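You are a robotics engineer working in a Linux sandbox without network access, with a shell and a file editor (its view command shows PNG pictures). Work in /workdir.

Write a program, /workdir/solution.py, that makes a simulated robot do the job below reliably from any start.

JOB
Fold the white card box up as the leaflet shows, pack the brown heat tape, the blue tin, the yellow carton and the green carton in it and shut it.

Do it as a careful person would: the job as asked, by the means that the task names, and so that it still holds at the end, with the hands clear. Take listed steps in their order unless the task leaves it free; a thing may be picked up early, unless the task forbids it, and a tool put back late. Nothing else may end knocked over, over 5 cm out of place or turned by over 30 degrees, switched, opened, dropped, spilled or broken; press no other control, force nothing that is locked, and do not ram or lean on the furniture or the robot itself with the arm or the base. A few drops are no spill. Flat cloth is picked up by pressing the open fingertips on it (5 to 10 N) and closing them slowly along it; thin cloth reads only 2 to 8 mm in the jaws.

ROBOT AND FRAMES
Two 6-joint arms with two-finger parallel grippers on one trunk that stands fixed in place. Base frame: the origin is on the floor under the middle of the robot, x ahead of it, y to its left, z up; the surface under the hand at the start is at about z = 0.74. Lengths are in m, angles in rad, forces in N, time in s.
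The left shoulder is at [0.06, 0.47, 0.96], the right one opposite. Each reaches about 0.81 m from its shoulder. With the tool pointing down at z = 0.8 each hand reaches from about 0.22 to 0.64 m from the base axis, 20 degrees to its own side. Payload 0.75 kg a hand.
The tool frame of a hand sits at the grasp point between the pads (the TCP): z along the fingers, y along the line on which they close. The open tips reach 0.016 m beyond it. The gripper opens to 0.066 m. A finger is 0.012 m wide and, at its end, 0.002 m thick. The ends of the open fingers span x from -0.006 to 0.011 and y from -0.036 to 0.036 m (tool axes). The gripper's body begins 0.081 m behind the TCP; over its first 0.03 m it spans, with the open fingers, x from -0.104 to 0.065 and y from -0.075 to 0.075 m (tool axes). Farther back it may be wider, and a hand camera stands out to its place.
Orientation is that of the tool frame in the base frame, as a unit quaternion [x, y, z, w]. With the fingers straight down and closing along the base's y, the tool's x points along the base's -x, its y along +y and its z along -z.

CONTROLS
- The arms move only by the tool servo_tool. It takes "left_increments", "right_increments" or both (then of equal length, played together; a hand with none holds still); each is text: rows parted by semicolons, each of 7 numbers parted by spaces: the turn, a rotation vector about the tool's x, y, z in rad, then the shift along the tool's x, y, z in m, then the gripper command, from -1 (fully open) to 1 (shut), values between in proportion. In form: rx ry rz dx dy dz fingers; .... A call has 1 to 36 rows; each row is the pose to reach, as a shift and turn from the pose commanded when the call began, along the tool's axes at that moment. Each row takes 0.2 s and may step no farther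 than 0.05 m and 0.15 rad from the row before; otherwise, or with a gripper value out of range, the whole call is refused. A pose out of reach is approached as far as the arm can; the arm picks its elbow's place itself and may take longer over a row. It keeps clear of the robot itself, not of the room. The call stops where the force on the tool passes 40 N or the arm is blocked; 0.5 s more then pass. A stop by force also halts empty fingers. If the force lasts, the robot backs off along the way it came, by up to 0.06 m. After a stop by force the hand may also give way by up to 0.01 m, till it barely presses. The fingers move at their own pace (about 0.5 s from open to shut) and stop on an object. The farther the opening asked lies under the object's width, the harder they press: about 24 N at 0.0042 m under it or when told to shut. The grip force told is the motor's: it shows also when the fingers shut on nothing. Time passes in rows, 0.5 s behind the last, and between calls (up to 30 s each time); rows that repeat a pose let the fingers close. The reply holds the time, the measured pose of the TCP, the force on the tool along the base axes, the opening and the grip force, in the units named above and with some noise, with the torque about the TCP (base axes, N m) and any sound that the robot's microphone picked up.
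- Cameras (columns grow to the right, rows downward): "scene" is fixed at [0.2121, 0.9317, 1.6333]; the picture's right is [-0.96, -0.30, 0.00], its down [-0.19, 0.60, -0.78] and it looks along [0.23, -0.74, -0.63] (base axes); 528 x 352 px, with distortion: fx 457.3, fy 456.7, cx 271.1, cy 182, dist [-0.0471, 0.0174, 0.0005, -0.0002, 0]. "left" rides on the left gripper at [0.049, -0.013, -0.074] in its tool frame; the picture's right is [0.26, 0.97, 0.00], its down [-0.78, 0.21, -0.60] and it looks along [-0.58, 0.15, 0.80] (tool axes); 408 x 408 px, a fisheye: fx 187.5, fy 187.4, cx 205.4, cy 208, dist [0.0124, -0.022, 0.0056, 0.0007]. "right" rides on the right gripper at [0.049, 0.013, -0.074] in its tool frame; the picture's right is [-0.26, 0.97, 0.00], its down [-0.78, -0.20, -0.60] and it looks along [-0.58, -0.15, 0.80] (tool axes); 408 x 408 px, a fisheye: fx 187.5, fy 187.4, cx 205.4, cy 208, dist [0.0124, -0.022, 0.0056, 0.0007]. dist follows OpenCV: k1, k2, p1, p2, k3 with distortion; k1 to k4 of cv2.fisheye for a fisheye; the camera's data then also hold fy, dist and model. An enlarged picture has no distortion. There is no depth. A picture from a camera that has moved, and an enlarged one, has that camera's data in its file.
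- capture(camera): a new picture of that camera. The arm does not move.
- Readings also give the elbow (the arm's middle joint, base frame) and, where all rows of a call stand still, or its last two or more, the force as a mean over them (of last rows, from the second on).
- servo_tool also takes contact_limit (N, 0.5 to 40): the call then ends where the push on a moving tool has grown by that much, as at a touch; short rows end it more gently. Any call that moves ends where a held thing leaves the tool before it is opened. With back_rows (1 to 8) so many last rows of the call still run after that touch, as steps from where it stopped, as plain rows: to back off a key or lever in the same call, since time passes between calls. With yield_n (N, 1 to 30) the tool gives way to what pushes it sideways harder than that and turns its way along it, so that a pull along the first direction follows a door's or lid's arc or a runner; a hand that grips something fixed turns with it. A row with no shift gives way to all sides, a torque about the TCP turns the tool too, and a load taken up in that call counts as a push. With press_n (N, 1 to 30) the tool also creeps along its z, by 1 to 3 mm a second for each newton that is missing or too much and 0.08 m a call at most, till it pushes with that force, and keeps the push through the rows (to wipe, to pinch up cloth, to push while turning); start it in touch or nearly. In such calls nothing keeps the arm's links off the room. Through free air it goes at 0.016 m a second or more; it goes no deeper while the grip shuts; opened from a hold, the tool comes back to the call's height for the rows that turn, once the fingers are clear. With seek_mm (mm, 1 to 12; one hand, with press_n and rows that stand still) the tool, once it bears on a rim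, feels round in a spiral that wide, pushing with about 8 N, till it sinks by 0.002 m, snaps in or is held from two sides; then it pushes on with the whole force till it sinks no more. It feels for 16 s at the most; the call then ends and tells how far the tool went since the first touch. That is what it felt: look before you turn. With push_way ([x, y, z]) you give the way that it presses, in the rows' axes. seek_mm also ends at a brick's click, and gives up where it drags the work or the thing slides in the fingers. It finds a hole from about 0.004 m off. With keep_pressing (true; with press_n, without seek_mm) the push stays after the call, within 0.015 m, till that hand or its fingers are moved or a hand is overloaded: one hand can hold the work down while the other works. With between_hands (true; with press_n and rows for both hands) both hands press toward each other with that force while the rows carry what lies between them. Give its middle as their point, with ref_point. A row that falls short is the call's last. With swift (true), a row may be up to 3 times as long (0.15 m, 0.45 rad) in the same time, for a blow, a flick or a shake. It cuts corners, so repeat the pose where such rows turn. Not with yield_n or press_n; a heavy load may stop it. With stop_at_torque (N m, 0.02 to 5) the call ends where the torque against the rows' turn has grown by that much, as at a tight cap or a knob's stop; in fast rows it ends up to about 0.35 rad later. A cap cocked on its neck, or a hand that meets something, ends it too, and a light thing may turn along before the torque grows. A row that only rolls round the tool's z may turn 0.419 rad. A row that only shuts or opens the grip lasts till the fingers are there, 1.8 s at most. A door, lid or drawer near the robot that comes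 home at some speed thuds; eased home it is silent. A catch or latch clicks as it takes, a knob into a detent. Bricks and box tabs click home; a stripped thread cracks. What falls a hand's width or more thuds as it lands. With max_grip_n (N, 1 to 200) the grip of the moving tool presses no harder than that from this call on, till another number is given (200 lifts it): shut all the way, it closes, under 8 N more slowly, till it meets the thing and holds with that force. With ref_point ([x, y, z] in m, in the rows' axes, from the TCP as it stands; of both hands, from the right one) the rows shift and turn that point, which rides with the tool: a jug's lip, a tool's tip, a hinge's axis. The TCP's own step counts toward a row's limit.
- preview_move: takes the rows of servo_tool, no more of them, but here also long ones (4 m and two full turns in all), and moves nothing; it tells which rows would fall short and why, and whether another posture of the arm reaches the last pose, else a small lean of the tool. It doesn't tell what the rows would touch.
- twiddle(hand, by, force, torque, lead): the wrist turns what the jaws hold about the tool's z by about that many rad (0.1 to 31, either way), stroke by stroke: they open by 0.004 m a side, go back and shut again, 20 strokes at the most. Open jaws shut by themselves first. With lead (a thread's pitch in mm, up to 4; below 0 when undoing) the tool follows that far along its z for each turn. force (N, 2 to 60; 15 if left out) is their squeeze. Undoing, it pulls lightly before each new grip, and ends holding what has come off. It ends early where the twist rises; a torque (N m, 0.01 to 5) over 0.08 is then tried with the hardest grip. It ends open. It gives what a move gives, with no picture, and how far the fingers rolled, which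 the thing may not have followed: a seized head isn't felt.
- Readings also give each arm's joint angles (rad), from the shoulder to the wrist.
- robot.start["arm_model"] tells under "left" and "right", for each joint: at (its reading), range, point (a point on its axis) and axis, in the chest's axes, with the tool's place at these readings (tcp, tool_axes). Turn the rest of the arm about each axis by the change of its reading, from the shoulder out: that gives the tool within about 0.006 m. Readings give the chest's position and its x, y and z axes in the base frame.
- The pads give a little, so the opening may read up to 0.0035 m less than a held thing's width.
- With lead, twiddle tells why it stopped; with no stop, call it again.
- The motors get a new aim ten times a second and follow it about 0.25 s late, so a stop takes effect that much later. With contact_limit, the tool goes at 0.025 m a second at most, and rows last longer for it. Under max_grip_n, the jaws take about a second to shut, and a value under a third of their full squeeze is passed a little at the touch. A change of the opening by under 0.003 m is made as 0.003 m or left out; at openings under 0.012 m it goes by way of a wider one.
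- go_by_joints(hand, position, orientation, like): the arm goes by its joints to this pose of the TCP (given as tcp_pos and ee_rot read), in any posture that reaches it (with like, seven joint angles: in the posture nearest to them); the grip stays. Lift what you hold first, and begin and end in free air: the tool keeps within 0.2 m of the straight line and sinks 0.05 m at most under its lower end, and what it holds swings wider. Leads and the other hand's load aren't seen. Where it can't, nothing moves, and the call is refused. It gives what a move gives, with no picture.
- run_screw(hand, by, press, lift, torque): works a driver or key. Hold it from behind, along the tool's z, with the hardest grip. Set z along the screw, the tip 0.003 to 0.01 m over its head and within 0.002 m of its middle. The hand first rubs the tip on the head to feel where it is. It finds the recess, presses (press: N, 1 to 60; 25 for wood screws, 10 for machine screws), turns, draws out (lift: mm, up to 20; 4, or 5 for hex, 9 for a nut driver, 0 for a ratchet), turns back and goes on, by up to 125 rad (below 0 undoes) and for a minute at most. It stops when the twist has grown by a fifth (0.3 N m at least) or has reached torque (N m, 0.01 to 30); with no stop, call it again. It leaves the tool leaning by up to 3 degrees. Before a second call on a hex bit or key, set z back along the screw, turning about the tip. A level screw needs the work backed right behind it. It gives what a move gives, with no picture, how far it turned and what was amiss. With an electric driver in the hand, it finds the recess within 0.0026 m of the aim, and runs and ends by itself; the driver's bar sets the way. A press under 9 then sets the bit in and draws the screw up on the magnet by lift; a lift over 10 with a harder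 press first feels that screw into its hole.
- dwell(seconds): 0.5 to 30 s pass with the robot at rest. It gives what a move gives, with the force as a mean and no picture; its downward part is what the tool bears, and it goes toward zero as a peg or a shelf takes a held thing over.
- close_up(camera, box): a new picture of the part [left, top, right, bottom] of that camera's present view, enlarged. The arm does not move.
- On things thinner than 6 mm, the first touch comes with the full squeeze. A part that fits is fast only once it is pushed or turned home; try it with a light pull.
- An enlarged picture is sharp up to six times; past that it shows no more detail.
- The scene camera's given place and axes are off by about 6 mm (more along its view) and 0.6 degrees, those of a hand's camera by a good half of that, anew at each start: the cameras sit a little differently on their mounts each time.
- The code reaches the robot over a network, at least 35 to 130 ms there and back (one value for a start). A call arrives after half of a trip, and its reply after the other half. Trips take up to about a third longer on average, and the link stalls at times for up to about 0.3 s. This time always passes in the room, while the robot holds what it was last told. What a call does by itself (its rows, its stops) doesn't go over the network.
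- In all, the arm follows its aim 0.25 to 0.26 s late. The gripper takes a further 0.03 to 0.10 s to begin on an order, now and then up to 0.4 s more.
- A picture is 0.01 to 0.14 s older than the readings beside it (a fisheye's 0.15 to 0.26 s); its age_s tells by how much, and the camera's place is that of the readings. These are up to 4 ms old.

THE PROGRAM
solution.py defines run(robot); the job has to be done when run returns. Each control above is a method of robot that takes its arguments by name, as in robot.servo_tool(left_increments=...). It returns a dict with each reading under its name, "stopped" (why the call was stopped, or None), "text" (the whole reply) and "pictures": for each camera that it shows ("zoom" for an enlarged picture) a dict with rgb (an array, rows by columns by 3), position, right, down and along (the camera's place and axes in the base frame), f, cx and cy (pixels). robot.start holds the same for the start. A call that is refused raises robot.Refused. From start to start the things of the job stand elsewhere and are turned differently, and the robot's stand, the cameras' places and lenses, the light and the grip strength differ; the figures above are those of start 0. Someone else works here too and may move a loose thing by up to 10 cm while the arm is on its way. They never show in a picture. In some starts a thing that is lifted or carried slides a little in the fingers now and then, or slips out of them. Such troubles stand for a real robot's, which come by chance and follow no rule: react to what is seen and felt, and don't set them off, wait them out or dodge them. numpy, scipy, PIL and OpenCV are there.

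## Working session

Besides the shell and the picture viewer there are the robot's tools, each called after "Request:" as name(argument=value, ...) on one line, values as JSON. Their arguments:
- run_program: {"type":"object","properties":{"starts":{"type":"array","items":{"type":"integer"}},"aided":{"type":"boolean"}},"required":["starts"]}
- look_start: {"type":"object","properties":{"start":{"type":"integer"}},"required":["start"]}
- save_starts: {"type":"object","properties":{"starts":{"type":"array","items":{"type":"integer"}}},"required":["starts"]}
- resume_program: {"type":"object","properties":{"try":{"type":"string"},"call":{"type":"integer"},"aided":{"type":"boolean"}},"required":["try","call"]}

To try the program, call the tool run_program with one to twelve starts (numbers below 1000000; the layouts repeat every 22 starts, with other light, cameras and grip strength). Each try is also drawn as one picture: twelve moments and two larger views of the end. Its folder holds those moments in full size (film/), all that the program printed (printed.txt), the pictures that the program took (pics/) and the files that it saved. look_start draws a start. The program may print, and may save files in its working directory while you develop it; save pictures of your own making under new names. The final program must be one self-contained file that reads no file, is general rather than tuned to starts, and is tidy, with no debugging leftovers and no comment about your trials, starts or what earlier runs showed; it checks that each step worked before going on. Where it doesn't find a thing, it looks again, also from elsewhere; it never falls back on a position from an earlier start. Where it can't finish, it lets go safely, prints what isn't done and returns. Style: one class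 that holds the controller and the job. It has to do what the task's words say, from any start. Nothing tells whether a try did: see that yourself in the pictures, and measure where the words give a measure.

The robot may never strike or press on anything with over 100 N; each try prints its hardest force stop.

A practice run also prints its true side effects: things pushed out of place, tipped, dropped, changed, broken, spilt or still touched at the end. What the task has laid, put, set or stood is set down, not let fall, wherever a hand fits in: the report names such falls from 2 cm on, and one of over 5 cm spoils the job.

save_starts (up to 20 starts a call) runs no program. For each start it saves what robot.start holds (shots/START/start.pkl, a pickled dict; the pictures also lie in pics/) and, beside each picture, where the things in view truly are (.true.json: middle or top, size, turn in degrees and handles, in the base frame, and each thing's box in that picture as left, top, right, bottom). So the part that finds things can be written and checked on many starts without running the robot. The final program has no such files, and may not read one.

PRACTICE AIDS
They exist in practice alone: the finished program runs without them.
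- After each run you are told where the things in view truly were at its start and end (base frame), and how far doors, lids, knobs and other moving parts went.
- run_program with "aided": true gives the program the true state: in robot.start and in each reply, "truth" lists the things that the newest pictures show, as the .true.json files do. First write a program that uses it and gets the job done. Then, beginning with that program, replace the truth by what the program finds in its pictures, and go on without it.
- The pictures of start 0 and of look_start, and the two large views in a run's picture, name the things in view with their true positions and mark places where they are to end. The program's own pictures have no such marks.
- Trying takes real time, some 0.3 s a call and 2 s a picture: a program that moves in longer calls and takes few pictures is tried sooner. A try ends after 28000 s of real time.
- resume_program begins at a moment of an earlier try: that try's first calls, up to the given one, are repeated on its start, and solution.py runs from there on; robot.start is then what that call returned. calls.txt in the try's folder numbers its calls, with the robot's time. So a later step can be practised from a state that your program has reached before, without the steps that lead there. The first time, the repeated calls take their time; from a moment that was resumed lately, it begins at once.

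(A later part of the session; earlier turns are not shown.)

```bash
cd /workdir && cat src/c_job.py
```

```text
    # ------------------------------------------------------------ getting about

    def planned(self, hand):
        return self.true_tool(hand, self.plan[hand])[0]

    def at(self, tip, R):
        """Tool pose with the middle of the fingertips at a point; both given in the box's frame."""
        return self.box() @ pose(R, np.asarray(tip, float) - R @ TIP)

    def leaning(self, hand, lean):
        """Tool axes for a hand that leans to its own side, with its camera on that side."""
        return axes((0, -SIDE[hand] * np.sin(lean * DEG), -np.cos(lean * DEG)), SIDE[hand] * Y)

    def reach(self, hand, target, opening, hold=0):
        """Go through free air to a pose, by way of a height that clears the box."""
        top = max(apply(frame, np.c_[o, 0 * o[:, 0]])[:, 2].max() for frame, o in zip(self.frames(), PANELS.outline))
        start, end = (self.lifted(hand, T, max(top + 0.03, TABLE_Z + 0.07) - apply(T, TIP)[2]) for T in (self.planned(hand), target))
        self.travel(hand, [(start, self.asked[hand]), (end, opening), (target, opening)], hold)

    def lifted(self, hand, tool, by):
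        """A tool pose raised by so much, and drawn towards the shoulder where it would else be out of reach."""
        tool = shift(max(by, 0) * Z) @ tool
        arm = apply(tool, -0.2 * Z) - self.arm[hand].point[1]
        return shift(-max(np.linalg.norm(arm) - WRIST_REACH, 0) * 1.1 * unit(arm * (1, 1, 0))) @ tool

    def let_go(self, hand):
        """Take the push and the squeeze off a hand and lift it."""
        opening = max(self.opening[hand] + 5 * MM * (self.reply[hand + '_grip_force'] > 3), self.asked[hand])
        start = self.planned(hand)
        eased = [(start, opening, self.push[hand] * t) for t in (0.6, 0.3, 0)]
        self.move(speed=0.1, **{hand: eased + [self.lifted(hand, start, 50 * MM)]})

    def stand_by(self, hand):
        """Park a hand. It always comes in the same way, so its readings there tell which pose stands commanded."""
        if self.push[hand].any():
            self.let_go(hand)
        q = self.parking[hand]
        if np.abs(self.plan[hand] - q).max() > 1e-6:
            self.reach(hand, self.true_tool(hand, q + 3 * DEG)[0], self.asked[hand])
            self.play({hand: [(q + t * DEG, self.asked[hand], np.zeros(3)) for t in (3, 1.5, 0)]}, hold=2)
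            reading = forward(self.arm[hand], self.q[hand])[0]
            drift = reading @ inv(self.parked.setdefault(hand, reading))
            off = np.linalg.norm(gap(reading, self.parked[hand]).reshape(2, 3), axis=1)
            self.note_drift(hand, off)
            if (off > (1.2 * MM, 0.25 * DEG)).any():
                self.aim[hand] = drift @ self.aim[hand]

    def overlook(self, hand, ahead=0.0):
        """Bring a hand's camera high over the table, turned forward by this angle."""
        self.stand_by(OTHER[hand])
        R = turn(-Y * ahead * DEG) @ turn(-X * SIDE[hand] * 12 * DEG) @ axes(-Z, -X)
        self.reach(hand, pose(R, (0.41 + 0.003 * ahead, 0.04 + SIDE[hand] * 0.07, TABLE_Z + 0.22)), JAW_MAX, hold=3)

    def hold_down(self, hand, u, v, lean, opening, force):
        """Press the box to the table with the open fingertips, unless the hand does so already."""
        if self.push[hand].any():
            return
        R = self.leaning(hand, lean)
        height = CARD / 2 - ((finger_corners(1, opening)[:4] - TIP) @ R[2]).min()
        self.reach(hand, self.at((u, v, height + 60 * MM), R), opening, hold=2)
        self.look(hand)
        on = self.at((u, v, height), R)
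        self.move(speed=0.08, **{hand: shift(5 * MM * Z) @ on})
        self.move(speed=0.02, hold=1, **{hand: [on, (on, opening, -force * Z)]})

    # ------------------------------------------------------------ trying till it has worked

    def until(self, what, done, step, creases=(), tries=4):
        """Repeat a step, which is told the number of the attempt, till it is seen to have worked."""
        for attempt in range(tries):
            if done():
                return
            try:
                self.keep_place()
                step(attempt)
            except Setback as setback:
                print(f'{what}: {setback}')
                self.recover(creases)
        if not done():
            raise Trouble(f'{what} did not work')

    def withdraw(self):
        self.carrying = False
        for hand in HANDS:
            if apply(self.tool(hand), TIP)[2] < TABLE_Z + 0.13:
                self.let_go(hand)
        for hand in HANDS:
            self.stand_by(hand)

    def recover(self, creases):
        """Take the hands away and see anew how the box lies."""
        self.withdraw()
        for name in creases:
            self.expect(name, self.fold(name), 25)
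        self.find_box()

    def find_box(self):
        for hand, ahead in (('left', 0), ('right', 0), ('left', 15), ('right', -15)):
            try:
                self.overlook(hand, ahead)
                self.look(hand, ANYWHERE)
                return self.stand_by(hand)
            except Setback:
                continue
        raise Trouble('the box cannot be found')

    def calibrate(self, hand):
        """Learn a hand's errors from pictures of the flat blank and of its own fingertips."""
        side = SIDE[hand]
        self.overlook(hand)
        self.learn_white(self.look(hand, ANYWHERE))
        centre = np.array([0.35, 0.03 + side * 0.06, TABLE_Z + 0.095])
        for yaw, tilt, offset in ((0, (0, 0), (0, 0, 0)), (0.6, (-0.5, 0.4), (-0.03, 0, -0.02)), (-1.5, (-0.5, -0.1), (0.07, -0.05, -0.02))):
            R = turn((side * tilt[0], tilt[1], 0)) @ turn(Z * side * yaw) @ axes(-Z, -X)
            self.travel(hand, [(pose(R, centre + np.multiply(offset, (1, side, 1))), JAW_MAX)], hold=3)
            if yaw == 0:
                self.fit_fingers(hand, make_view(self.robot.close_up(camera=hand, box=[110, 110, 310, 310])['pictures']['zoom']))
            self.look(hand, 0)

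    def get_bearings(self):
        for hand in HANDS:
            for attempt in range(4):
                known = self.x.copy(), self.cov.copy()
                try:
                    self.calibrate(hand)
                    break
                except Setback:
                    self.x, self.cov = known
            else:
                raise Trouble('the blank cannot be found')
        try:
            self.overlook('left')
            self.look('left', 0)
        except Setback:
            self.find_box()

    # ------------------------------------------------------------ sliding the box

    def lies_at(self, place, within):
        off = gap(self.box(), place)
        return abs(off[0]) < within and abs(off[1]) < 1.5 * within and abs(off[5]) < 8 * within

    def keep_place(self):
        if self.place is not None and not self.lies_at(self.place, 12 * MM):
            self.withdraw()
            self.slide_box(self.place)

    def slide_box(self, place):
        """Slide the box under the fingertips of both hands to a working place."""
        spots = {'left': (-0.02, 0.03, CARD / 2), 'right': (0.045, -0.2, CARD / 2)}

        def touch(hand, box, up=0.0, force=0.0, way=0):
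            R = self.leaning(hand, 14)
            return pose(R, apply(box, spots[hand]) + (up + MM) * Z - R @ TIP), 4 * MM, force * (0.35 * way - Z)

        def drag(attempt):
            for hand in HANDS:
                self.reach(hand, *touch(hand, self.box(), 60 * MM)[:2], hold=2)
            self.look('left')
            start, force = self.box(), 6 + attempt
            self.move(speed=0.08, **{h: touch(h, start, 5 * MM) for h in HANDS})
            self.move(speed=0.02, hold=1, **{h: [touch(h, start), touch(h, start, 0, force)] for h in HANDS})
            steps = 1 + int(max(np.linalg.norm(gap(touch(h, start)[0], touch(h, place)[0])) for h in HANDS) / (8 * MM))
            beyond = about(apply(place, -0.085 * Y), Z, np.clip(0.4 * gap(start, place)[5], -4 * DEG, 4 * DEG)) @ place
            path = [blend(start, beyond, t) for t in np.linspace(0, 1, steps + 1)[1:]]
            ways = {h: unit(apply(beyond, spots[h]) - apply(start, spots[h]) + 1e-6) for h in HANDS}
            self.move(speed=0.1, hold=2, **{h: [touch(h, box, 0, force, ways[h]) for box in path] for h in HANDS})
            self.note('dragged', 'left'); self.note('dragged', 'right')
            self.x[SLOT['box'][[0, 1, 5]]] = *place[:2, 3], rotvec(place)[2]
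            self.move(speed=0.12, hold=3, **{h: [touch(h, beyond, 0, force * t) for t in np.linspace(1, -0.2, 7)]
                                             + [(touch(h, place, 110 * MM)[0], JAW_MAX)] for h in HANDS})
            self.look('left', 10 * MM)

        self.place = None
        self.until('sliding the box', lambda: self.lies_at(place, 6 * MM), drag, tries=6)
        self.place = place
        for hand in HANDS:
            self.stand_by(hand)

    # ------------------------------------------------------------ working at a crease

    def crease(self, name, along=0.0, towards=Y, lean=0.0):
        """A frame on a crease of the blank as it lies on the table: x leads out over the flat panel, z is up.

        The hand's camera is to be on the side of the box's direction `towards`, and the hand leans that way."""
        i = PANELS.index[name]
        way = PANELS.way[i]
        frame = self.box() @ pose(np.c_[way, np.cross(Z, way), Z], PANELS.pivot[i])
        facing = np.sign(frame[:3, 1] @ self.box()[:3, :3] @ towards)
        return SimpleNamespace(frame=frame @ shift(facing * along * Y), outer=facing, inner=-facing,
                               upright=axes((0, -facing * np.sin(lean * DEG), -np.cos(lean * DEG)), facing * Y))

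    def footed(self, crease, roll, opening, finger, out, height):
        """Tool pose rolled over the crease, with one fingertip this far out from it and this high."""
        R = turn(-Y * roll * DEG) @ crease.upright
        place = out * X - R @ (TIP + finger * opening / 2 * Y)
        place[2] = height - (finger_corners(finger, opening)[:4] @ R[2]).min()
        return crease.frame @ pose(R, place)

    def lever_up(self, hand, name, width, start, high, firm=15, **how):
        """One stroke: a finger pins the card inside the crease, the other grips the panel's rim and rolls it up.

        The pinning finger has to press harder than the jaws squeeze, or it slides. The roll starts slowly,
        so that the other finger bites as it leaves the table."""
        inset, low, squeeze = 10 * MM, -4, 11

        def rim(roll, angle):
            corner = turn(-Y * angle * DEG) @ (width, 0, -CARD / 2) - (-inset, 0, CARD / 2)
            across, _, up = turn(Y * roll * DEG) @ corner
            return across - 0.095 * max(up, 0), up

        def pinned(roll, opening, height=CARD / 2):
            return self.footed(crease, roll, opening, crease.inner, -inset - MM, height)

        def stroke(roll, press):
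            angles = np.arange(roll, roll + 90)
            opening = rim(roll, angles[np.argmin([abs(rim(roll, a)[1] - rim(low, start)[1]) for a in angles])])[0]
            return pinned(roll, opening - MM), opening - 9 * MM, -press * Z

        def beside(roll, off, height):
            return self.footed(crease, roll, opening, crease.outer, opening - inset + off, height), opening

        crease, opening, wide = self.crease(name, **how), rim(low, start)[0], width + inset + 8 * MM
        if np.linalg.norm(gap(self.planned(hand), beside(-7, 4 * MM, 25 * MM)[0])[:3]) > 30 * MM:
            self.reach(hand, *beside(-7, 4 * MM, 25 * MM), hold=2)
            self.look(hand)
            crease = self.crease(name, **how)
        self.move(speed=0.06, **{hand: [beside(-7, 4 * MM, height * MM) for height in (22, 12)]})
        self.move(speed=0.02, hold=1, **{hand: [beside(-7, 4 * MM, -CARD / 2), beside(-6, -MM, -CARD / 2)]
                                         + [(pinned(low - 0.3, opening), opening, -press * Z) for press in (0, 7, 14)]})
        self.move(speed=0.07, hold=2, grip=squeeze, **{hand: stroke(low, 14)})
        self.note('squeezed ' + name, hand, opening)
        self.move(speed=0.07, grip=squeeze, **{hand: [stroke(roll, firm) for roll in np.r_[np.linspace(low, 0, 11)[1:], np.linspace(4, high, 7)]]})
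        self.note('top', hand, stroke(high, 0)[1] + 9 * MM)
        self.move(speed=0.1, hold=2, grip=squeeze, **{hand: [stroke(roll, 10) for roll in np.linspace(high, 9, 4)[1:]]
                                                      + [(pinned(8, wide), wide, -press * Z) for press in (7, 3, 0)]
                                                      + [pinned(6, wide, 5 * MM), pinned(0, wide, 25 * MM)]})

    def lift_rim(self, hand, names, width, high, **how):
        """Lever a flat panel (the last of these creases) till its rim stays far enough off the table to be caught."""
        def slope():
            return sum(self.fold(name) for name in names)

        def stroke(attempt):
            self.lever_up(hand, names[0], width, max(slope(), 0), high, **how)
            self.expect(names[-1], 10, 7)
            self.look(hand)

        self.until(f'lifting the {names[-1]} panel', lambda: slope() > 8, stroke, names[-1:], tries=10)

    def swing(self, hand, name, links, shapes, rest, torque, opening, hold, dwell=0, **how):
        """Carry a raised rim round with the pad of the outer finger, through these angles of its creases and back."""
        roll, depth = -10, 10 * MM

        def stop(angles, back=0.0, effort=1.0):
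            headings = np.cumsum(angles) * DEG
            ways = np.c_[np.cos(headings), 0 * headings, np.sin(headings)]
            normal = np.cross(ways[-1], Y)
            rim = links @ ways - normal * CARD / 2
            slant = max(headings[-1], (84.4 + roll) * DEG)
            dip = min(depth, (rim[2] + CARD / 2 - 0.5 * MM) / np.sin(slant))
            out, _, height = rim - dip * np.array([np.cos(slant), 0, np.sin(slant)])
            bent = np.clip((angles[0] - shapes[0][0]) / (shapes[-1][0] - shapes[0][0]), 0, 1)
            force = normal * torque * np.sqrt(bent) / (np.sum(links) - depth) - ways[-1] * np.interp(headings[-1] / DEG, (35, 70), (3, 0))
            return self.footed(crease, roll, opening, crease.outer, out + back, height), opening, effort * crease.frame[:3, :3] @ force

        crease = self.crease(name, **how)
        self.reach(hand, shift(30 * MM * Z) @ stop(shapes[0], 6 * MM, 0)[0], opening)
        self.hold_down(OTHER[hand], **hold)
        crease = self.crease(name, **how)
        self.move(speed=0.08, **{hand: stop(shapes[0], 6 * MM, 0)})
        self.follow(hand, [stop(shapes[0], 0, 0)] + [stop(angles) for angles in (*shapes, shapes[-1], shapes[-1])], speed=0.04, braced=True)
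        if dwell:
            self.take(self.robot.dwell(seconds=dwell))
        self.note('swung', hand); self.peek(hand, 'over')
        self.trim[hand] *= 0
        clear = stop(rest, 9 * MM, 0)[0]
        back = [stop(angles, 0, 0.3) for angles in np.linspace(shapes[-1], rest, 5)]
        self.move(speed=0.06, hold=2, braced=True, **{hand: back + [clear, shift(30 * MM * Z) @ clear]})
< truncated lines 281-570 >
...rn(-X * 8 * DEG) @ level), 0.03, -2 * Z),
                                            self.at((0, 0.054, 0.046), level), (self.at((0, 0.054, 0.0395), level), 0.03, -10 * Z)])
        self.note('pressed', 'left'); self.peek('left', 'pressed')
        self.move(speed=0.05, right=(shift(0.02 * Z - 0.03 * forward_) @ self.planned('right'), 0.05))

    def shut_lid(self, attempt):
        self.bring_lid()
        self.tuck_flap()
        self.let_go('left')
        for name, spread in (('back', 4), ('lid', 6), ('flap', 2), ('wing+', 2), ('wing-', 2)):
            self.expect(name, 90, spread)
        self.overlook('left')
        self.look('left')

    # ------------------------------------------------------------ the things to pack

    def find_items(self):
        """Look over the table, from one place after another, till all the things to pack have been seen."""
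        best = {item.name: 0.0 for item in self.items}
        for hand, ahead in (('left', 22), ('right', 22), ('left', 0), ('right', 0), ('left', -15), ('right', 35)):
            self.overlook(hand, ahead)
            view = self.picture(hand)
            for item in self.items:
                place, fill = self.see_item(view, item, np.array([0.48, 0.05, TABLE_Z]), 0.36)
                self.tell(item, place, fill)
                if fill > best[item.name]:
                    item.pose, best[item.name] = self.resting(place), fill
            if min(best.values()) > 0.5:
                break
        missing = [name for name, fill in best.items() if fill < 0.33]
        if missing:
            raise Trouble(f'the {missing[0]} cannot be found')
        self.free_x = max(self.free_x, *(item.pose[0, 3] for item in self.items))

    def resting(self, place):
        """A thing's pose with its foot on the box's floor or on the table, whichever is under it."""
        inside = covers(0, apply(inv(self.box()), place[None, :3, 3]))[0]
        return shift((TABLE_Z + inside * CARD - place[2, 3]) * Z) @ place

    def grasp(self, place, heading, lean, height=4 * MM):
        """Tool pose at a thing in this place, leaning towards the heading, where the hand's camera is."""
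        R = turn(Z * heading) @ turn(Y * lean * DEG) @ axes(-Z, X)
        return pose(R, place[:3, 3] + (height + 5 * MM * np.sin(lean * DEG)) * Z - R @ TIP)

    def room(self, hand, tool, opening, item):
        """How much room a hand has in this pose among the box, the other things and the stands behind them."""
        if not in_reach(self.arm[hand], tool):
            return -np.inf
        fingers, body = apply(tool, finger_points(opening)), apply(tool, HAND_BODY)
        frames, others = self.frames(), [other for other in self.items if other is not item]
        return min(distance_to_box(frames, fingers[fingers[:, 2] > TABLE_Z + 0.012]), distance_to_box(frames, body) - 6 * MM,
                   body[:, 2].min() - TABLE_Z - 0.02, self.free_x + 0.04 - (body[:, 0] - 0.55 * (body[:, 2] - TABLE_Z)).max(),
                   *(distance_to_item(other, fingers) for other in others))

    def best_hold(self, item, start, goal, carried):
        """The hand, and its heading and lean at the start and at the goal, that leave most room; None if there is none."""
        def costs(hand, place, heading, opening):
            rooms = {lean: self.room(hand, self.grasp(place, heading, lean, height), opening, item) for lean in leans}
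            return {lean: abs(lean - 12) / 2 + 6 * max(6 - room / MM, 0) for lean, room in rooms.items() if room > 0}

        options = []
        leans, height = (range(0, 31, 6), 4 * MM) if carried else (range(0, 46, 9), ITEM_HEIGHT)
        openings = item.width + np.array([14, 6]) * MM if carried else (item.span, item.span)
        for hand in HANDS:
            home = np.arctan2(*(self.arm[hand].point[1] - start[:3, 3])[1::-1])
            headings = home + np.arange(-3, 4) * 20 * DEG
            if carried and not item.round:
                headings = rotvec(start)[2] + np.array([0, np.pi])
            for heading in (h for h in headings if abs(wrap(h - home)) < 110 * DEG):
                turned = rotvec(goal)[2] + SIDE[hand] * np.pi / 2 if carried else heading
                starts = costs(hand, start, heading, openings[0])
                ends = costs(hand, goal, turned, openings[1]) if starts else {}
                options += [SimpleNamespace(cost=starts[a] + ends[b] + abs(a - b) + 8 * abs(wrap(heading - turned)), hand=hand,
                                            heading=heading, turned=turned, lean=a, end=b, height=height, opening=openings[0])
                            for a in starts for b in ends if not carried or abs(a - b) < 7]
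        return min(options, key=lambda option: option.cost, default=None)

    def see_again(self, hand, item, near):
        """Where a thing lies that should be near this pose. Glare can hide it, so the camera may try another side."""
        here, seen = self.planned(hand), []
        for roll in (0, 35, -35):
            if roll:
                self.travel(hand, [(self.lifted(hand, here @ pose(turn(Z * roll * DEG)), 15 * MM), JAW_MAX)], hold=3)
            seen.append(self.see_item(self.picture(hand), item, near[:3, 3], 0.04))
            self.tell(item, *seen[-1])
            if not 0.1 < seen[-1][1] < 0.5:
                break
        place, fill = max(seen, key=lambda found: found[1])
        if fill < 0.35:
            raise Setback('it is not where it was')
        return place

    def approach(self, item, hold):
        """Bring a hand down to a thing, after a close look has shown that it still lies there."""
        hand = hold.hand
        self.note_plan(item, hold)
        self.stand_by(OTHER[hand])
        self.reach(hand, self.lifted(hand, self.grasp(item.pose, hold.heading, hold.lean), 45 * MM), JAW_MAX, hold=3)
        place = self.see_again(hand, item, item.pose)
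        turned = 0 if item.round else wrap(2 * rotvec(place @ inv(item.pose))[2]) / 2
        if np.linalg.norm(gap(place, item.pose)[:3]) > 12 * MM or abs(turned) > 12 * DEG:
            raise Setback('it has been moved')
        item.pose, hold.heading = place, hold.heading + turned
        self.move(speed=0.06, hold=1, **{hand: (self.grasp(place, hold.heading, hold.lean, 23 * MM), hold.opening)})
        self.settle(hand, within=1.5 * MM)
        self.move(speed=0.04, hold=1, **{hand: self.grasp(place, hold.heading, hold.lean, hold.height)})
        self.settle(hand, within=2 * MM, tries=1)
        self.note('at', hand)

    def leave(self, hand, item, place):
        """Lift a hand off a thing, and see where that has come to lie."""
        start = self.planned(hand)
        self.move(speed=0.08, hold=3, **{hand: [start, self.lifted(hand, start, 45 * MM), (self.lifted(hand, start, 60 * MM), JAW_MAX)]})
        item.pose = self.see_again(hand, item, place)

    def free_track(self, item, step):
        """Whether a thing can slide so far without meeting the box, the other things or what lies around."""
        x, y, _ = item.pose[:3, 3] + step
        if x > self.free_x or not min(-0.16, item.pose[1, 3]) <= y <= max(0.25, item.pose[1, 3]):
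            return False
        track = np.concatenate([item_rim(item, shift(t * step) @ item.pose) for t in np.linspace(0.3, 1, 6)])
        return (all(distance_to_item(other, track) > 3 * MM for other in self.items if other is not item)
                and distance_to_box(self.frames(), track + CARD / 2 * Z) > 2 * MM)

    def shove(self, item, suits):
        """Slide a thing under the fingertips to the nearest free place that suits."""
        ways = [turn(Z * angle) @ X for angle in np.arange(0, 360, 15) * DEG]
        for step in (far * way for far in np.arange(0.015, 0.17, 0.01) for way in ways):
            goal = shift(step) @ item.pose
            hold = self.free_track(item, step) and suits(goal) and self.best_hold(item, item.pose, goal, carried=False)
            if hold:
                break
        else:
            raise Trouble(f'there is no free place for the {item.name}')
        self.approach(item, hold)
        start, end = self.planned(hold.hand), self.grasp(goal, hold.heading, hold.end, hold.height)
        push = 2 * unit(step) - 5 * Z
        self.move(speed=0.05, hold=2, **{hold.hand: [(start, None, -5 * Z), (blend(start, end, 0.1), None, push), (end, None, push)]})
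        self.note('shoved', hold.hand)
        self.leave(hold.hand, item, goal)

    def check_hold(self, hand, item):
        if not -6 * MM < self.opening[hand] - item.width < 5 * MM:
            raise Setback('it is not in the fingers')

    def carry(self, item, goal, hold):
        """Take a thing, carry it just over the height of the box's walls, and set it down at the goal."""
        hand, in_box = hold.hand, inv(self.box()) @ goal
        self.approach(item, hold)
        self.play({hand: [(self.plan[hand], 0, np.zeros(3))]}, hold=6, max_grip_n=ITEM_GRIP)
        self.note('gripped', hand, item.width)
        self.check_hold(hand, item)
        self.carrying = True
        start, over = (shift((TABLE_Z + CARRY - place[2, 3]) * Z) @ place for place in (item.pose, goal))
        path = [self.grasp(start, hold.heading, hold.lean), self.grasp(over, hold.turned, hold.end)]
        u, v, _ = apply(inv(self.box()), item.pose[:3, 3])
        if u > 0.1 and v < -0.06:
            beside = shift(self.box()[:3, :3] @ (0.125 - u, -0.05 - v, 0)) @ start
            path.insert(1, self.lifted(hand, self.grasp(beside, rotvec(goal)[2] + SIDE[hand] * 115 * DEG, max(hold.lean, hold.end)), 0))
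        in_hand = apply(inv(self.tool(hand)), item.pose[:3, 3])
        in_hand[1] = 0
        higher = shift(self.miss(hand)[2] * Z)
        self.move(speed=0.1, hold=3, grip=ITEM_GRIP, **{hand: [higher @ stop for stop in path]})
        self.check_hold(hand, item)
        view = self.look(hand)
        held, fill = self.see_item(view, item, apply(self.tool(hand), in_hand), 0.015)
        self.tell(item, held, fill)
        slid = apply(inv(self.tool(hand)), held[:3, 3])[0] - in_hand[0]
        if fill > 0.4 and abs(slid) > 4 * MM:
            in_hand[0] += slid
        goal = self.box() @ in_box
        down = self.grasp(goal, hold.turned, hold.end)
        down = shift(goal[:3, 3] - apply(down, in_hand)) @ down
        self.move(speed=0.05, hold=1, grip=ITEM_GRIP, **{hand: [shift(40 * MM * Z) @ down, shift(22 * MM * Z) @ down]})
        self.settle(hand, within=1.2 * MM, max_grip_n=ITEM_GRIP)
        self.move(speed=0.03, hold=2, grip=ITEM_GRIP, **{hand: [down, (down, 0, -2 * Z)]})
        self.note('down', hand)
        self.carrying = False
        self.move(speed=0.03, hold=3, **{hand: (down, item.width + 6 * MM)})
        self.leave(hand, item, goal)

    def bring(self, what, item, done, move):
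        """Move a thing till it is where it is wanted, finding everything anew if it gets lost on the way."""
        def step(attempt):
            try:
                move(item)
            except Setback as setback:
                print(f'{what}: {setback}')
                self.withdraw()
                self.find_box()
                self.find_items()

        self.until(what, lambda: done(item), step, tries=8)

    def clear_way(self, places):
        """Set aside the things that lie where the blank or the fingers will be at these working places."""
        poses = [blend(a, b, t) for a, b in zip([self.box()] + places, places) for t in np.linspace(0.2, 1, 5)]
        swept = np.concatenate([apply(box, RIMS.at) for box in poses] + [apply(box, FINGER_SPOTS) for box in places])
        for item in self.items:
            self.bring(f'setting the {item.name} aside', item, lambda item: distance_to_item(item, swept) > 3 * MM,
                       lambda item: self.shove(item, lambda place: distance_to_item(item, swept, place) > 10 * MM))

    def inside(self, item, place):
        u, v = np.abs(apply(inv(self.box()), item_corners(item, place))[:, :2] - (0, -5 * MM)).max(0)
        return u < 70 * MM and v < 63 * MM

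    def slot(self, item):
        """The free place in the box that is nearest to the one meant for a thing."""
        steps = sorted(((u, v) for u in np.arange(-0.07, 0.071, 0.005) for v in np.arange(-0.07, 0.071, 0.005)), key=np.linalg.norm)
        for step in steps:
            goal = self.box() @ shift((*(item.slot + step), CARD / 2))
            place = goal @ pose(turn(Z * np.pi / 2))
            if self.inside(item, place) and all(distance_to_item(other, item_rim(item, place)) > 2 * MM for other in self.items if other is not item):
                return goal
        raise Trouble(f'there is no room in the box for the {item.name}')

    def packed(self, item):
        """In its place in the box, or in the box where the fingers cannot get at it."""
        return self.inside(item, item.pose) and (np.linalg.norm(gap(item.pose, self.slot(item))[:2]) < 12 * MM
                                                 or not self.best_hold(item, item.pose, self.slot(item), carried=True))

    def pack_item(self, item):
        def handy(place):
            nearby = [shift(5 * MM * way) @ place for way in (X, -X, Y, -Y)]
            return all(self.best_hold(item, start, goal, carried=True) for start in nearby)

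        goal = self.slot(item)
        hold = self.best_hold(item, item.pose, goal, carried=True)
        if hold:
            self.carry(item, goal, hold)
        else:
            self.shove(item, handy)

    def pack(self):
        self.find_items()
        for item in self.items:
            self.bring(f'packing the {item.name}', item, self.packed, self.pack_item)
        for hand in HANDS:
            self.stand_by(hand)

    # ------------------------------------------------------------ the job

    def prepare_table(self):
        self.get_bearings()
        x = np.clip(self.box()[0, 3], 0.372, 0.38)
        self.places = [pose(turn(Z * yaw * DEG), (x, y, TABLE_Z + CARD / 2)) for y, yaw in ((0.063, -5), (0.105, 0), (0.06, -5))]
        self.find_items()
        self.clear_way(self.places)
        self.slide_box(self.places[0])

    def make_lid(self):
        self.slide_box(self.places[1])
        self.crease_lid()
        self.slide_box(self.places[2])
        self.place = None
        self.until('raising the back wall', lambda: self.fold('back') > 22, self.raise_back, ['back', 'lid'])

    def shut(self):
        self.until('shutting the lid', lambda: self.fold('back') > 80 and self.fold('back') + self.fold('lid') > 174,
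                   self.shut_lid, ['back', 'lid'], tries=3)

    def steps(self):
        return [('making room', self.prepare_table), ('folding the sides', self.fold_sides), ('folding the ears', self.fold_ears),
                ('folding the front wall', self.fold_front), ('folding the back wall and the lid', self.make_lid),
                ('packing', self.pack), ('shutting the box', self.shut)]
```

```bash
cd /workdir && sed -n 278,575p src/c_job.py
```

```text
        clear = stop(rest, 9 * MM, 0)[0]
        back = [stop(angles, 0, 0.3) for angles in np.linspace(shapes[-1], rest, 5)]
        self.move(speed=0.06, hold=2, braced=True, **{hand: back + [clear, shift(30 * MM * Z) @ clear]})

    def fold_over(self, hand, name, width, angle, least, lever, **how):
        """Fold a panel that lies on the table so far over that it springs back no farther than to the least angle."""
        def step(attempt):
            self.lift_rim(hand, [name], width, **lever)
            shapes = np.linspace(self.fold(name), min(angle + 4 * attempt, 177), 13)[:, None]
            self.swing(hand, name, np.array([width]), shapes, [least], **how)
            self.expect(name, least + 4, 7)
            for ear, parent in zip(PANELS.names, PANELS.parent):
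                if parent == PANELS.index[name]:
                    self.expect(ear, -17, 8)
            self.look(hand)

        self.until(f'folding the {name} panel', lambda: self.fold(name) > least, step, [name])
        self.stand_by(OTHER[hand])

    def fold_sides(self):
        for name, u, firm, lever_lean, lean in (('side-', 15 * MM, 15, 5, 14), ('side+', -15 * MM, 22, 10, 22)):
            self.fold_over('left', name, 37 * MM, 149, 86.5, dict(high=29, firm=firm, along=0.045, lean=lever_lean),
                           hold=dict(u=u, v=-0.045, lean=36, opening=0.05, force=17),
                           torque=0.17, opening=0.05, dwell=5, along=0.045, lean=lean)

    def crease_lid(self):
        """Crease the wings square and the flap less than square: its spring is what holds the lid shut."""
        for name, u, firm, lean in (('wing-', 0.01, 15, 8), ('wing+', 0, 22, 18)):
            self.fold_over('right', name, 29.3 * MM, 168, 86, dict(high=33, firm=firm, towards=-Y, along=0.025, lean=8),
                           hold=dict(u=u, v=-0.12, lean=30, opening=0.06, force=20),
                           torque=0.19, opening=0.035, towards=-Y, along=0.025, lean=lean)
        self.fold_over('right', 'flap', 29.3 * MM, 130, 60, dict(high=33, towards=-X),
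                       hold=dict(u=0, v=-0.095, lean=28, opening=0.03, force=20), torque=0.13, opening=0.028, towards=-X)

    # ------------------------------------------------------------ pushing at a panel that stands free

    def frames_with(self, **angles):
        folds = self.x[SLOT['folds']].copy()
        for name, angle in angles.items():
            folds[PANELS.index[name]] = angle * DEG
        return dict(zip(PANELS.names, panel_frames(self.box(), folds)))

    def against(self, frame, name, point, R, opening=0.0, finger=0):
        """Tool pose with a fingertip (0: both) at a point of a panel, backed off till it just touches the outer face."""
        tool = pose(R, apply(frame, (*point, 0)) - R @ (TIP + finger * opening / 2 * Y))
        points = apply(inv(frame) @ tool, finger_points(opening, (finger,) if finger else (1, -1)))
        depth = points[covers(PANELS.index[name], points, MM), 2].max() + CARD / 2
        return shift(-depth * frame[:3, 2]) @ tool

    def fold_ear(self, hand, name, angle):
        i, lean, opening, rest = PANELS.index[name], 18, 28 * MM, 90
        side = np.sign(PANELS.pivot[i, 0])
        finger = side * np.sign(self.leaning(hand, lean)[0, 1])

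        def stop(a, back=0.0, force=0.0, up=0.0):
            frame = self.frames_with(**{name: a})[name]
            point = (side * (SIDE_U + np.interp(a, (0, 90), (8, 15)) * MM), PANELS.way[i, 1] * (EAR_V + 34 * MM))
            R = self.box()[:3, :3] @ turn(Y * side * np.interp(a, (0, 120), (5, 0)) * DEG) @ self.leaning(hand, lean)
            place = self.against(frame, name, point, R, opening, finger)
            return shift(frame[:3, :3] @ (side * up, 0, -back)) @ place, opening, force * frame[:3, 2]

        self.hold_down(OTHER[hand], 0, -SIDE[hand] * 0.092, lean=26, opening=0.06, force=14)
        self.reach(hand, stop(self.fold(name), 11 * MM, up=40 * MM)[0], opening, hold=2)
        self.expect(name, self.fold(name), 5)
        self.look(hand, MM)
        start = self.fold(name)
        self.move(speed=0.06, hold=8, **{hand: [stop(start, 11 * MM, up=35 * MM), stop(start, 10 * MM)]
                                         + [stop(a, 0, 1.2) for a in np.linspace(start, angle, 14)]})
        self.peek(hand, 'over')
        self.move(speed=0.07, hold=2, **{hand: [stop(a) for a in np.linspace(angle, rest, 5)]
                                         + [stop(rest, 14 * MM), stop(rest, 14 * MM, up=40 * MM)]})
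        self.expect(name, 84, 7)
        self.expect(PANELS.names[PANELS.parent[i]], self.fold(PANELS.names[PANELS.parent[i]]) - 2, 3)
        self.look(hand, MM)

    def square_side(self, name, lean, angle):
        """Nudge a side that has sagged outward back to upright."""
        R = self.box()[:3, :3] @ self.leaning('left', lean)
        point = (np.sign(PANELS.pivot[PANELS.index[name], 0]) * (SIDE_U + 26 * MM), 0.04)

        def stop(a, back=0.0, force=0.0):
            frame = self.frames_with(**{name: a})[name]
            return shift(-back * frame[:3, 2]) @ self.against(frame, name, point, R), 0, force * frame[:3, 2]

        self.hold_down('right', 0, -0.092, lean=26, opening=0.06, force=14)
        start = self.fold(name)
        first = stop(start, 10 * MM)[0]
        self.reach('left', shift(25 * MM * Z) @ first, 0)
        self.move(speed=0.04, hold=10, left=[first] + [stop(a, 0, 2) for a in np.linspace(start, angle, 4)])
        self.move(speed=0.05, hold=2, left=[first, (shift(35 * MM * Z) @ first, 30 * MM)])
        self.expect(name, 89, 4)
        self.look('left', MM)

    def fold_ears(self):
        for hand, end in (('right', 'back'), ('left', 'front')):
            for h in HANDS:
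                self.stand_by(h)
            for name in (end + ' ear+', end + ' ear-'):
                self.until(f'folding the {name}', lambda: self.fold(name) > 72,
                           lambda attempt: self.fold_ear(hand, name, 160 + 4 * attempt), [name])
        for name, lean in (('side-', 10), ('side+', 18)):
            self.until(f'squaring the {name} panel', lambda: self.fold(name) > 86.5,
                       lambda attempt: self.square_side(name, lean, 95 + 4 * attempt), [name])
        self.stand_by('right')

    # ------------------------------------------------------------ the front wall

    def front_shape(self):
        return np.array([self.fold(name) for name in FRONT])

    def raise_front(self, attempt):
        self.lift_rim('left', FRONT[1:], 41.8 * MM, 36, towards=-X)
        rest = (45, 3, 23)
        self.swing('left', 'front', np.array([38.1, 6.7, 35.1]) * MM, np.linspace(self.front_shape(), (89, 11, 38), 14), rest,
                   torque=0.16, opening=0.04, hold=FRONT_HOLD, towards=-X)
        for name, angle, spread in zip(FRONT, rest, (7, 3, 6)):
            self.expect(name, angle, spread)
        self.look('left', MM)

    def astride(self, shape, lean, opening=None, back=0.0, force=0.0, reach=27 * MM):
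        """The left hand over the front wall: one fingertip on the inner wall, the other this far off the outer one."""
        crease = self.crease('front', towards=-X)
        frames = self.frames_with(**dict(zip(FRONT, shape)))
        R = crease.frame[:3, :3] @ turn(Y * lean * DEG) @ crease.upright
        inner, front = frames['inner'], frames['front']
        place = shift(-back * inner[:3, 2]) @ self.against(inner, 'inner', (0, 0.1164 + reach), R, 0, crease.inner)
        across = crease.outer * R[:, 1]
        if opening is None:
            opening = (apply(inv(front) @ place, TIP)[2] + CARD / 2) / -(across @ front[:3, 2])
        return shift(across * opening / 2) @ place, opening, force * inner[:3, 2]

    def roll_front(self, attempt):
        """Roll the front wall over the ears between the jaws, and work it till its tabs click into their slots.

        The tabs land on the floor short of the slots: leaning the squeezed jaws outward lifts them across."""
        def pinch(shape, lean, squeeze=4):
            place, opening, _ = self.astride(shape, lean, reach=29 * MM)
            return place, opening - squeeze * MM

        def leaned(lean, width, squeeze):
            crease = self.crease('front', towards=-X)
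            R = crease.frame[:3, :3] @ turn(Y * lean * DEG) @ crease.upright
            return pose(R, outer - R @ (TIP + crease.outer * width / 2 * Y)), width - squeeze

        self.hold_down('right', **FRONT_HOLD)
        start = self.front_shape()
        upright, over = np.maximum(start, (87, 14, 30)), np.maximum(start, (88, 78, 36))
        if start[1:].sum() < 60:
            first = self.astride(start, 28, 0.048, 10 * MM)
            path = [self.astride(a, 28, 0.048, 0, 2) for a in np.linspace(start, upright, 6)]
        else:
            first = self.astride(start, 42, None, 6 * MM)
            path = [self.astride(a, lean, None, 6 * MM) for a, lean in zip(np.linspace(start, upright, 6), np.linspace(42, 28, 6))]
            first = first[0], first[1] + 16 * MM
        self.reach('left', shift(20 * MM * Z) @ first[0], first[1])
        self.move(speed=0.08, left=first)
        self.move(speed=0.05, hold=3, braced=True, left=path)
        self.move(speed=0.05, hold=1, braced=True, left=[self.astride(a, 28, 0.048, 0, 4) for a in np.linspace(upright, over, 6)])
        self.peek('left', 'down')
        self.move(speed=0.04, hold=2, left=[pinch((89, 84, 38), 22, 2), pinch((90, 90, 48), 8, 3), pinch((90, 92, 60), -5, 5)])
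        self.note('low', 'left'); self.peek('left', 'low')
        grip = pinch((90, 92, 60), -5, 0)
        outer = apply(grip[0], TIP + self.crease('front', towards=-X).outer * grip[1] / 2 * Y)
        for pry in range(4):
            width = self.opening['left']
            if pry:
                self.move(speed=0.03, hold=2, left=[leaned(3, width, 0), leaned(-6, width + MM, 0)])
                self.move(speed=0.03, hold=2, left=leaned(-6, width, 6 * MM))
            self.move(speed=0.02, hold=4, left=[leaned(lean, w, 6 * MM) for lean, w in zip((-2, 1, 3, 4), np.linspace(width, 9 * MM, 5)[1:])])
            self.note('pried', 'left'); self.peek('left', 'pried')
            if self.opening['left'] < 10 * MM:
                break
        self.move(speed=0.02, hold=4, left=leaned(-5, 9 * MM, 6 * MM))
        self.note('back', 'left'); self.peek('left', 'back')
        held = leaned(0, 9 * MM, 0)[0]
        self.move(speed=0.03, hold=2, left=[(held, 12 * MM), (shift(10 * MM * Z) @ held, 14 * MM), (shift(22 * MM * Z) @ held, JAW_MAX)])
        self.move(speed=0.08, hold=2, left=shift(65 * MM * Z) @ held)
        for name, angle, spread in zip(FRONT, (70, 65, 75), (14, 12, 20)):
            self.expect(name, angle, spread)
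        for side in '+-':
            self.expect('front ear' + side, 89, 3)
        self.look('left')

    def seat_front(self, attempt):
        """Press the rolled wall down till its tabs click home."""
        self.stand_by('right')
        on = self.at((0, 0.066, 0.0405), self.leaning('left', 0))
        self.reach('left', shift(8 * MM * Z) @ on, JAW_MAX)
        self.settle('left', within=1.5 * MM, tries=1)
        self.move(speed=0.015, hold=4, left=[on] + [(on, None, -force * Z) for force in np.linspace(0, 20 + 4 * attempt, 5)])
        self.note('seat', 'left'); self.peek('left', 'seat')
        self.let_go('left')
        self.seated = attempt > 1 or self.heard.count('click') >= 2
        for name in FRONT:
            self.expect(name, 90, 2)

    def fold_front(self):
        self.heard, self.seated = '', False
        self.until('raising the front wall', lambda: self.fold('front') > 25, self.raise_front, FRONT)
        self.until('rolling the front wall over', lambda: self.fold('front') > 82 and self.front_shape().sum() > 255, self.roll_front, FRONT)
        self.until('locking the front wall', lambda: self.seated, self.seat_front)
        for hand in HANDS:
            self.stand_by(hand)

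    # ------------------------------------------------------------ the back wall and the lid

    def raise_back(self, attempt):
        """Swing the lid and the back wall up by the near wing."""
        top, rest = 76, 45

        def pinch(back, opening=0.0, up=0.0):
            R = self.box()[:3, :3] @ self.leaning('right', np.interp(back, (0, top), (10, -18)))
            tip = apply(self.frames_with(back=back)['wing-'], (-0.0963, -0.16, 0)) + R[:, 2] * 6 * MM + up * Z
            return pose(R, tip - R @ TIP), opening

        start = self.fold('back')
        self.reach('right', *pinch(start, 0.03, 0.04))
        self.hold_down('left', 0.03, 0.02, lean=26, opening=0.04, force=14)
        self.move(speed=0.05, right=pinch(start, 0.03))
        self.move(speed=0.01, grip=8, hold=4, right=pinch(start, 0, MM))
        self.move(speed=0.05, grip=8, hold=25, right=[pinch(a) for a in np.linspace(start, top, 11)])
        self.note('lifted', 'right'); self.peek('right', 'lifted')
        self.move(speed=0.06, grip=8, right=[pinch(a) for a in np.linspace(top, rest, 5)])
        free = pinch(rest)[0]
        self.move(speed=0.06, hold=2, right=[(free, 0.025), shift(self.box()[:3, :3] @ (0, 0.025, 0.03)) @ free])
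        self.expect('back', 33, 7)
        self.expect('lid', 0, 3)
        self.expect('wing-', 91, 4)
        self.look('right', MM)

    def bring_lid(self):
        """Push the back wall upright and the lid most of the way over, while the left hand keeps the box in place."""
        R = self.box()[:3, :3] @ self.leaning('right', 55)

        def under(back, lid):
            end = apply(self.frames_with(back=back, lid=lid)['lid'], (0, -0.244, -CARD / 2))
            return pose(R, end - R @ np.array([-8.2, 0, -4]) * MM), 0.04

        def behind(back, lid, along, force=0.0):
            frame = self.frames_with(back=back, lid=lid)['lid']
            return pose(R, apply(frame, (0, -0.1097 - along, -CARD / 2 - 4 * MM)) - R @ TIP), 0.04, force * frame[:3, 2]

        steady = self.leaning('left', 42)
        self.reach('left', self.at((0, 0.068, 0.075), steady), 0.05, hold=2)
        self.expect('back', self.fold('back'), 4)
        self.look('left')
        on = self.at((0, 0.068, 0.043), steady)
        self.move(speed=0.03, hold=1, left=[on, (on, 0.05, self.box()[:3, :3] @ (0, -2, -12))])
        back = self.fold('back')
        first = under(back - 6, 0)
        self.reach('right', shift(self.box()[:3, :3] @ (0, -0.02, 0.005)) @ first[0], 0.04)
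        self.move(speed=0.06, hold=2, right=[first, under(back, 0), under(back + 6, 4), under(back + 13, 9),
                                             behind(back + 20, 14, 0.113), behind(back + 26, 14, 0.08), behind(66, 12, 0.05, 1)])
        self.move(speed=0.05, hold=2, right=[behind(*a, 0.048, 2) for a in ((78, 16), (88, 32), (90, 45), (90, 58), (90, 72))])
        self.expect('back', 88, 2)
        self.expect('lid', 66, 6)
        for side in '+-':
            self.expect('back ear' + side, 90, 2)
        self.move(speed=0.03, hold=1, left=[(shift(MM * Y) @ on, 0.05), self.at((0, 0.095, 0.065), steady)])

    def roof(self, lid, flap, wider=0.0, up=0.0):
        """The left hand astride the lid's end: one fingertip on the lid, the other on the flap."""
        frames = self.frames_with(back=89, lid=lid, flap=flap)
        on_lid, on_flap = apply(frames['lid'], (0, -0.2266, -CARD / 2)), apply(frames['flap'], (0, -0.2616, -CARD / 2))
        x = -self.box()[:3, 0]
        z = np.cross(x, unit(on_flap - on_lid))
        R = axes(-np.sign(z[2]) * z, x)
        return pose(R, (on_lid + on_flap) / 2 - up * R[:, 2] - R @ TIP), np.linalg.norm(on_flap - on_lid) + wider

    def tuck_flap(self):
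        """With the right hand behind the back wall, the left bends the flap in past the front wall and presses the lid home."""
        forward_ = self.box()[:3, 1]

        def backstop(off, height, force=0.0):
            return self.at((0, -0.0765 - off, height), self.leaning('right', 48)), 0.05, force * forward_

        def bend(lid, flap, force, down=0.0):
            return *self.roof(lid, flap), -force * forward_ - down * Z

        flap = self.fold('flap')
        self.reach('left', *self.roof(self.fold('lid'), flap, 0.02, 0.04), hold=2)
        self.look('left')
        lid = self.fold('lid') + 4
        self.move(speed=0.03, hold=2, left=[self.roof(lid - 4, flap, 0.014, 0.025), self.roof(lid, flap, 0.014)])
        away = shift(8 * MM * (Z - forward_)) @ self.planned('right')
        self.move(speed=0.05, hold=1, right=[away, backstop(0.012, 0.052), backstop(0.012, 0.03), backstop(0, 0.03)])
        self.peek('left', 'behind')
        self.move(speed=0.012, hold=3, left=[bend(70, flap, 0), bend(72, 108, 1.8)], right=[backstop(0, 0.03), backstop(0, 0.03, 1.8)])
        self.peek('left', 'bent')
        self.move(speed=0.02, hold=3, left=[bend(79, 108, 1.8), bend(85, 108, 1.8, 2)])
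        self.peek('left', 'low')
        level = axes(-Z, -X)
        self.move(speed=0.02, hold=3, left=[bend(85, 108, 0, 1), (self.at((0, 0.057, 0.05), turn(-X * 8 * DEG) @ level), 0.03, -2 * Z),
                                            self.at((0, 0.054, 0.046), level), (self.at((0, 0.054, 0.0395), level), 0.03, -10 * Z)])
        self.note('pressed', 'left'); self.peek('left', 'pressed')
        self.move(speed=0.05, right=(shift(0.02 * Z - 0.03 * forward_) @ self.planned('right'), 0.05))

    def shut_lid(self, attempt):
```

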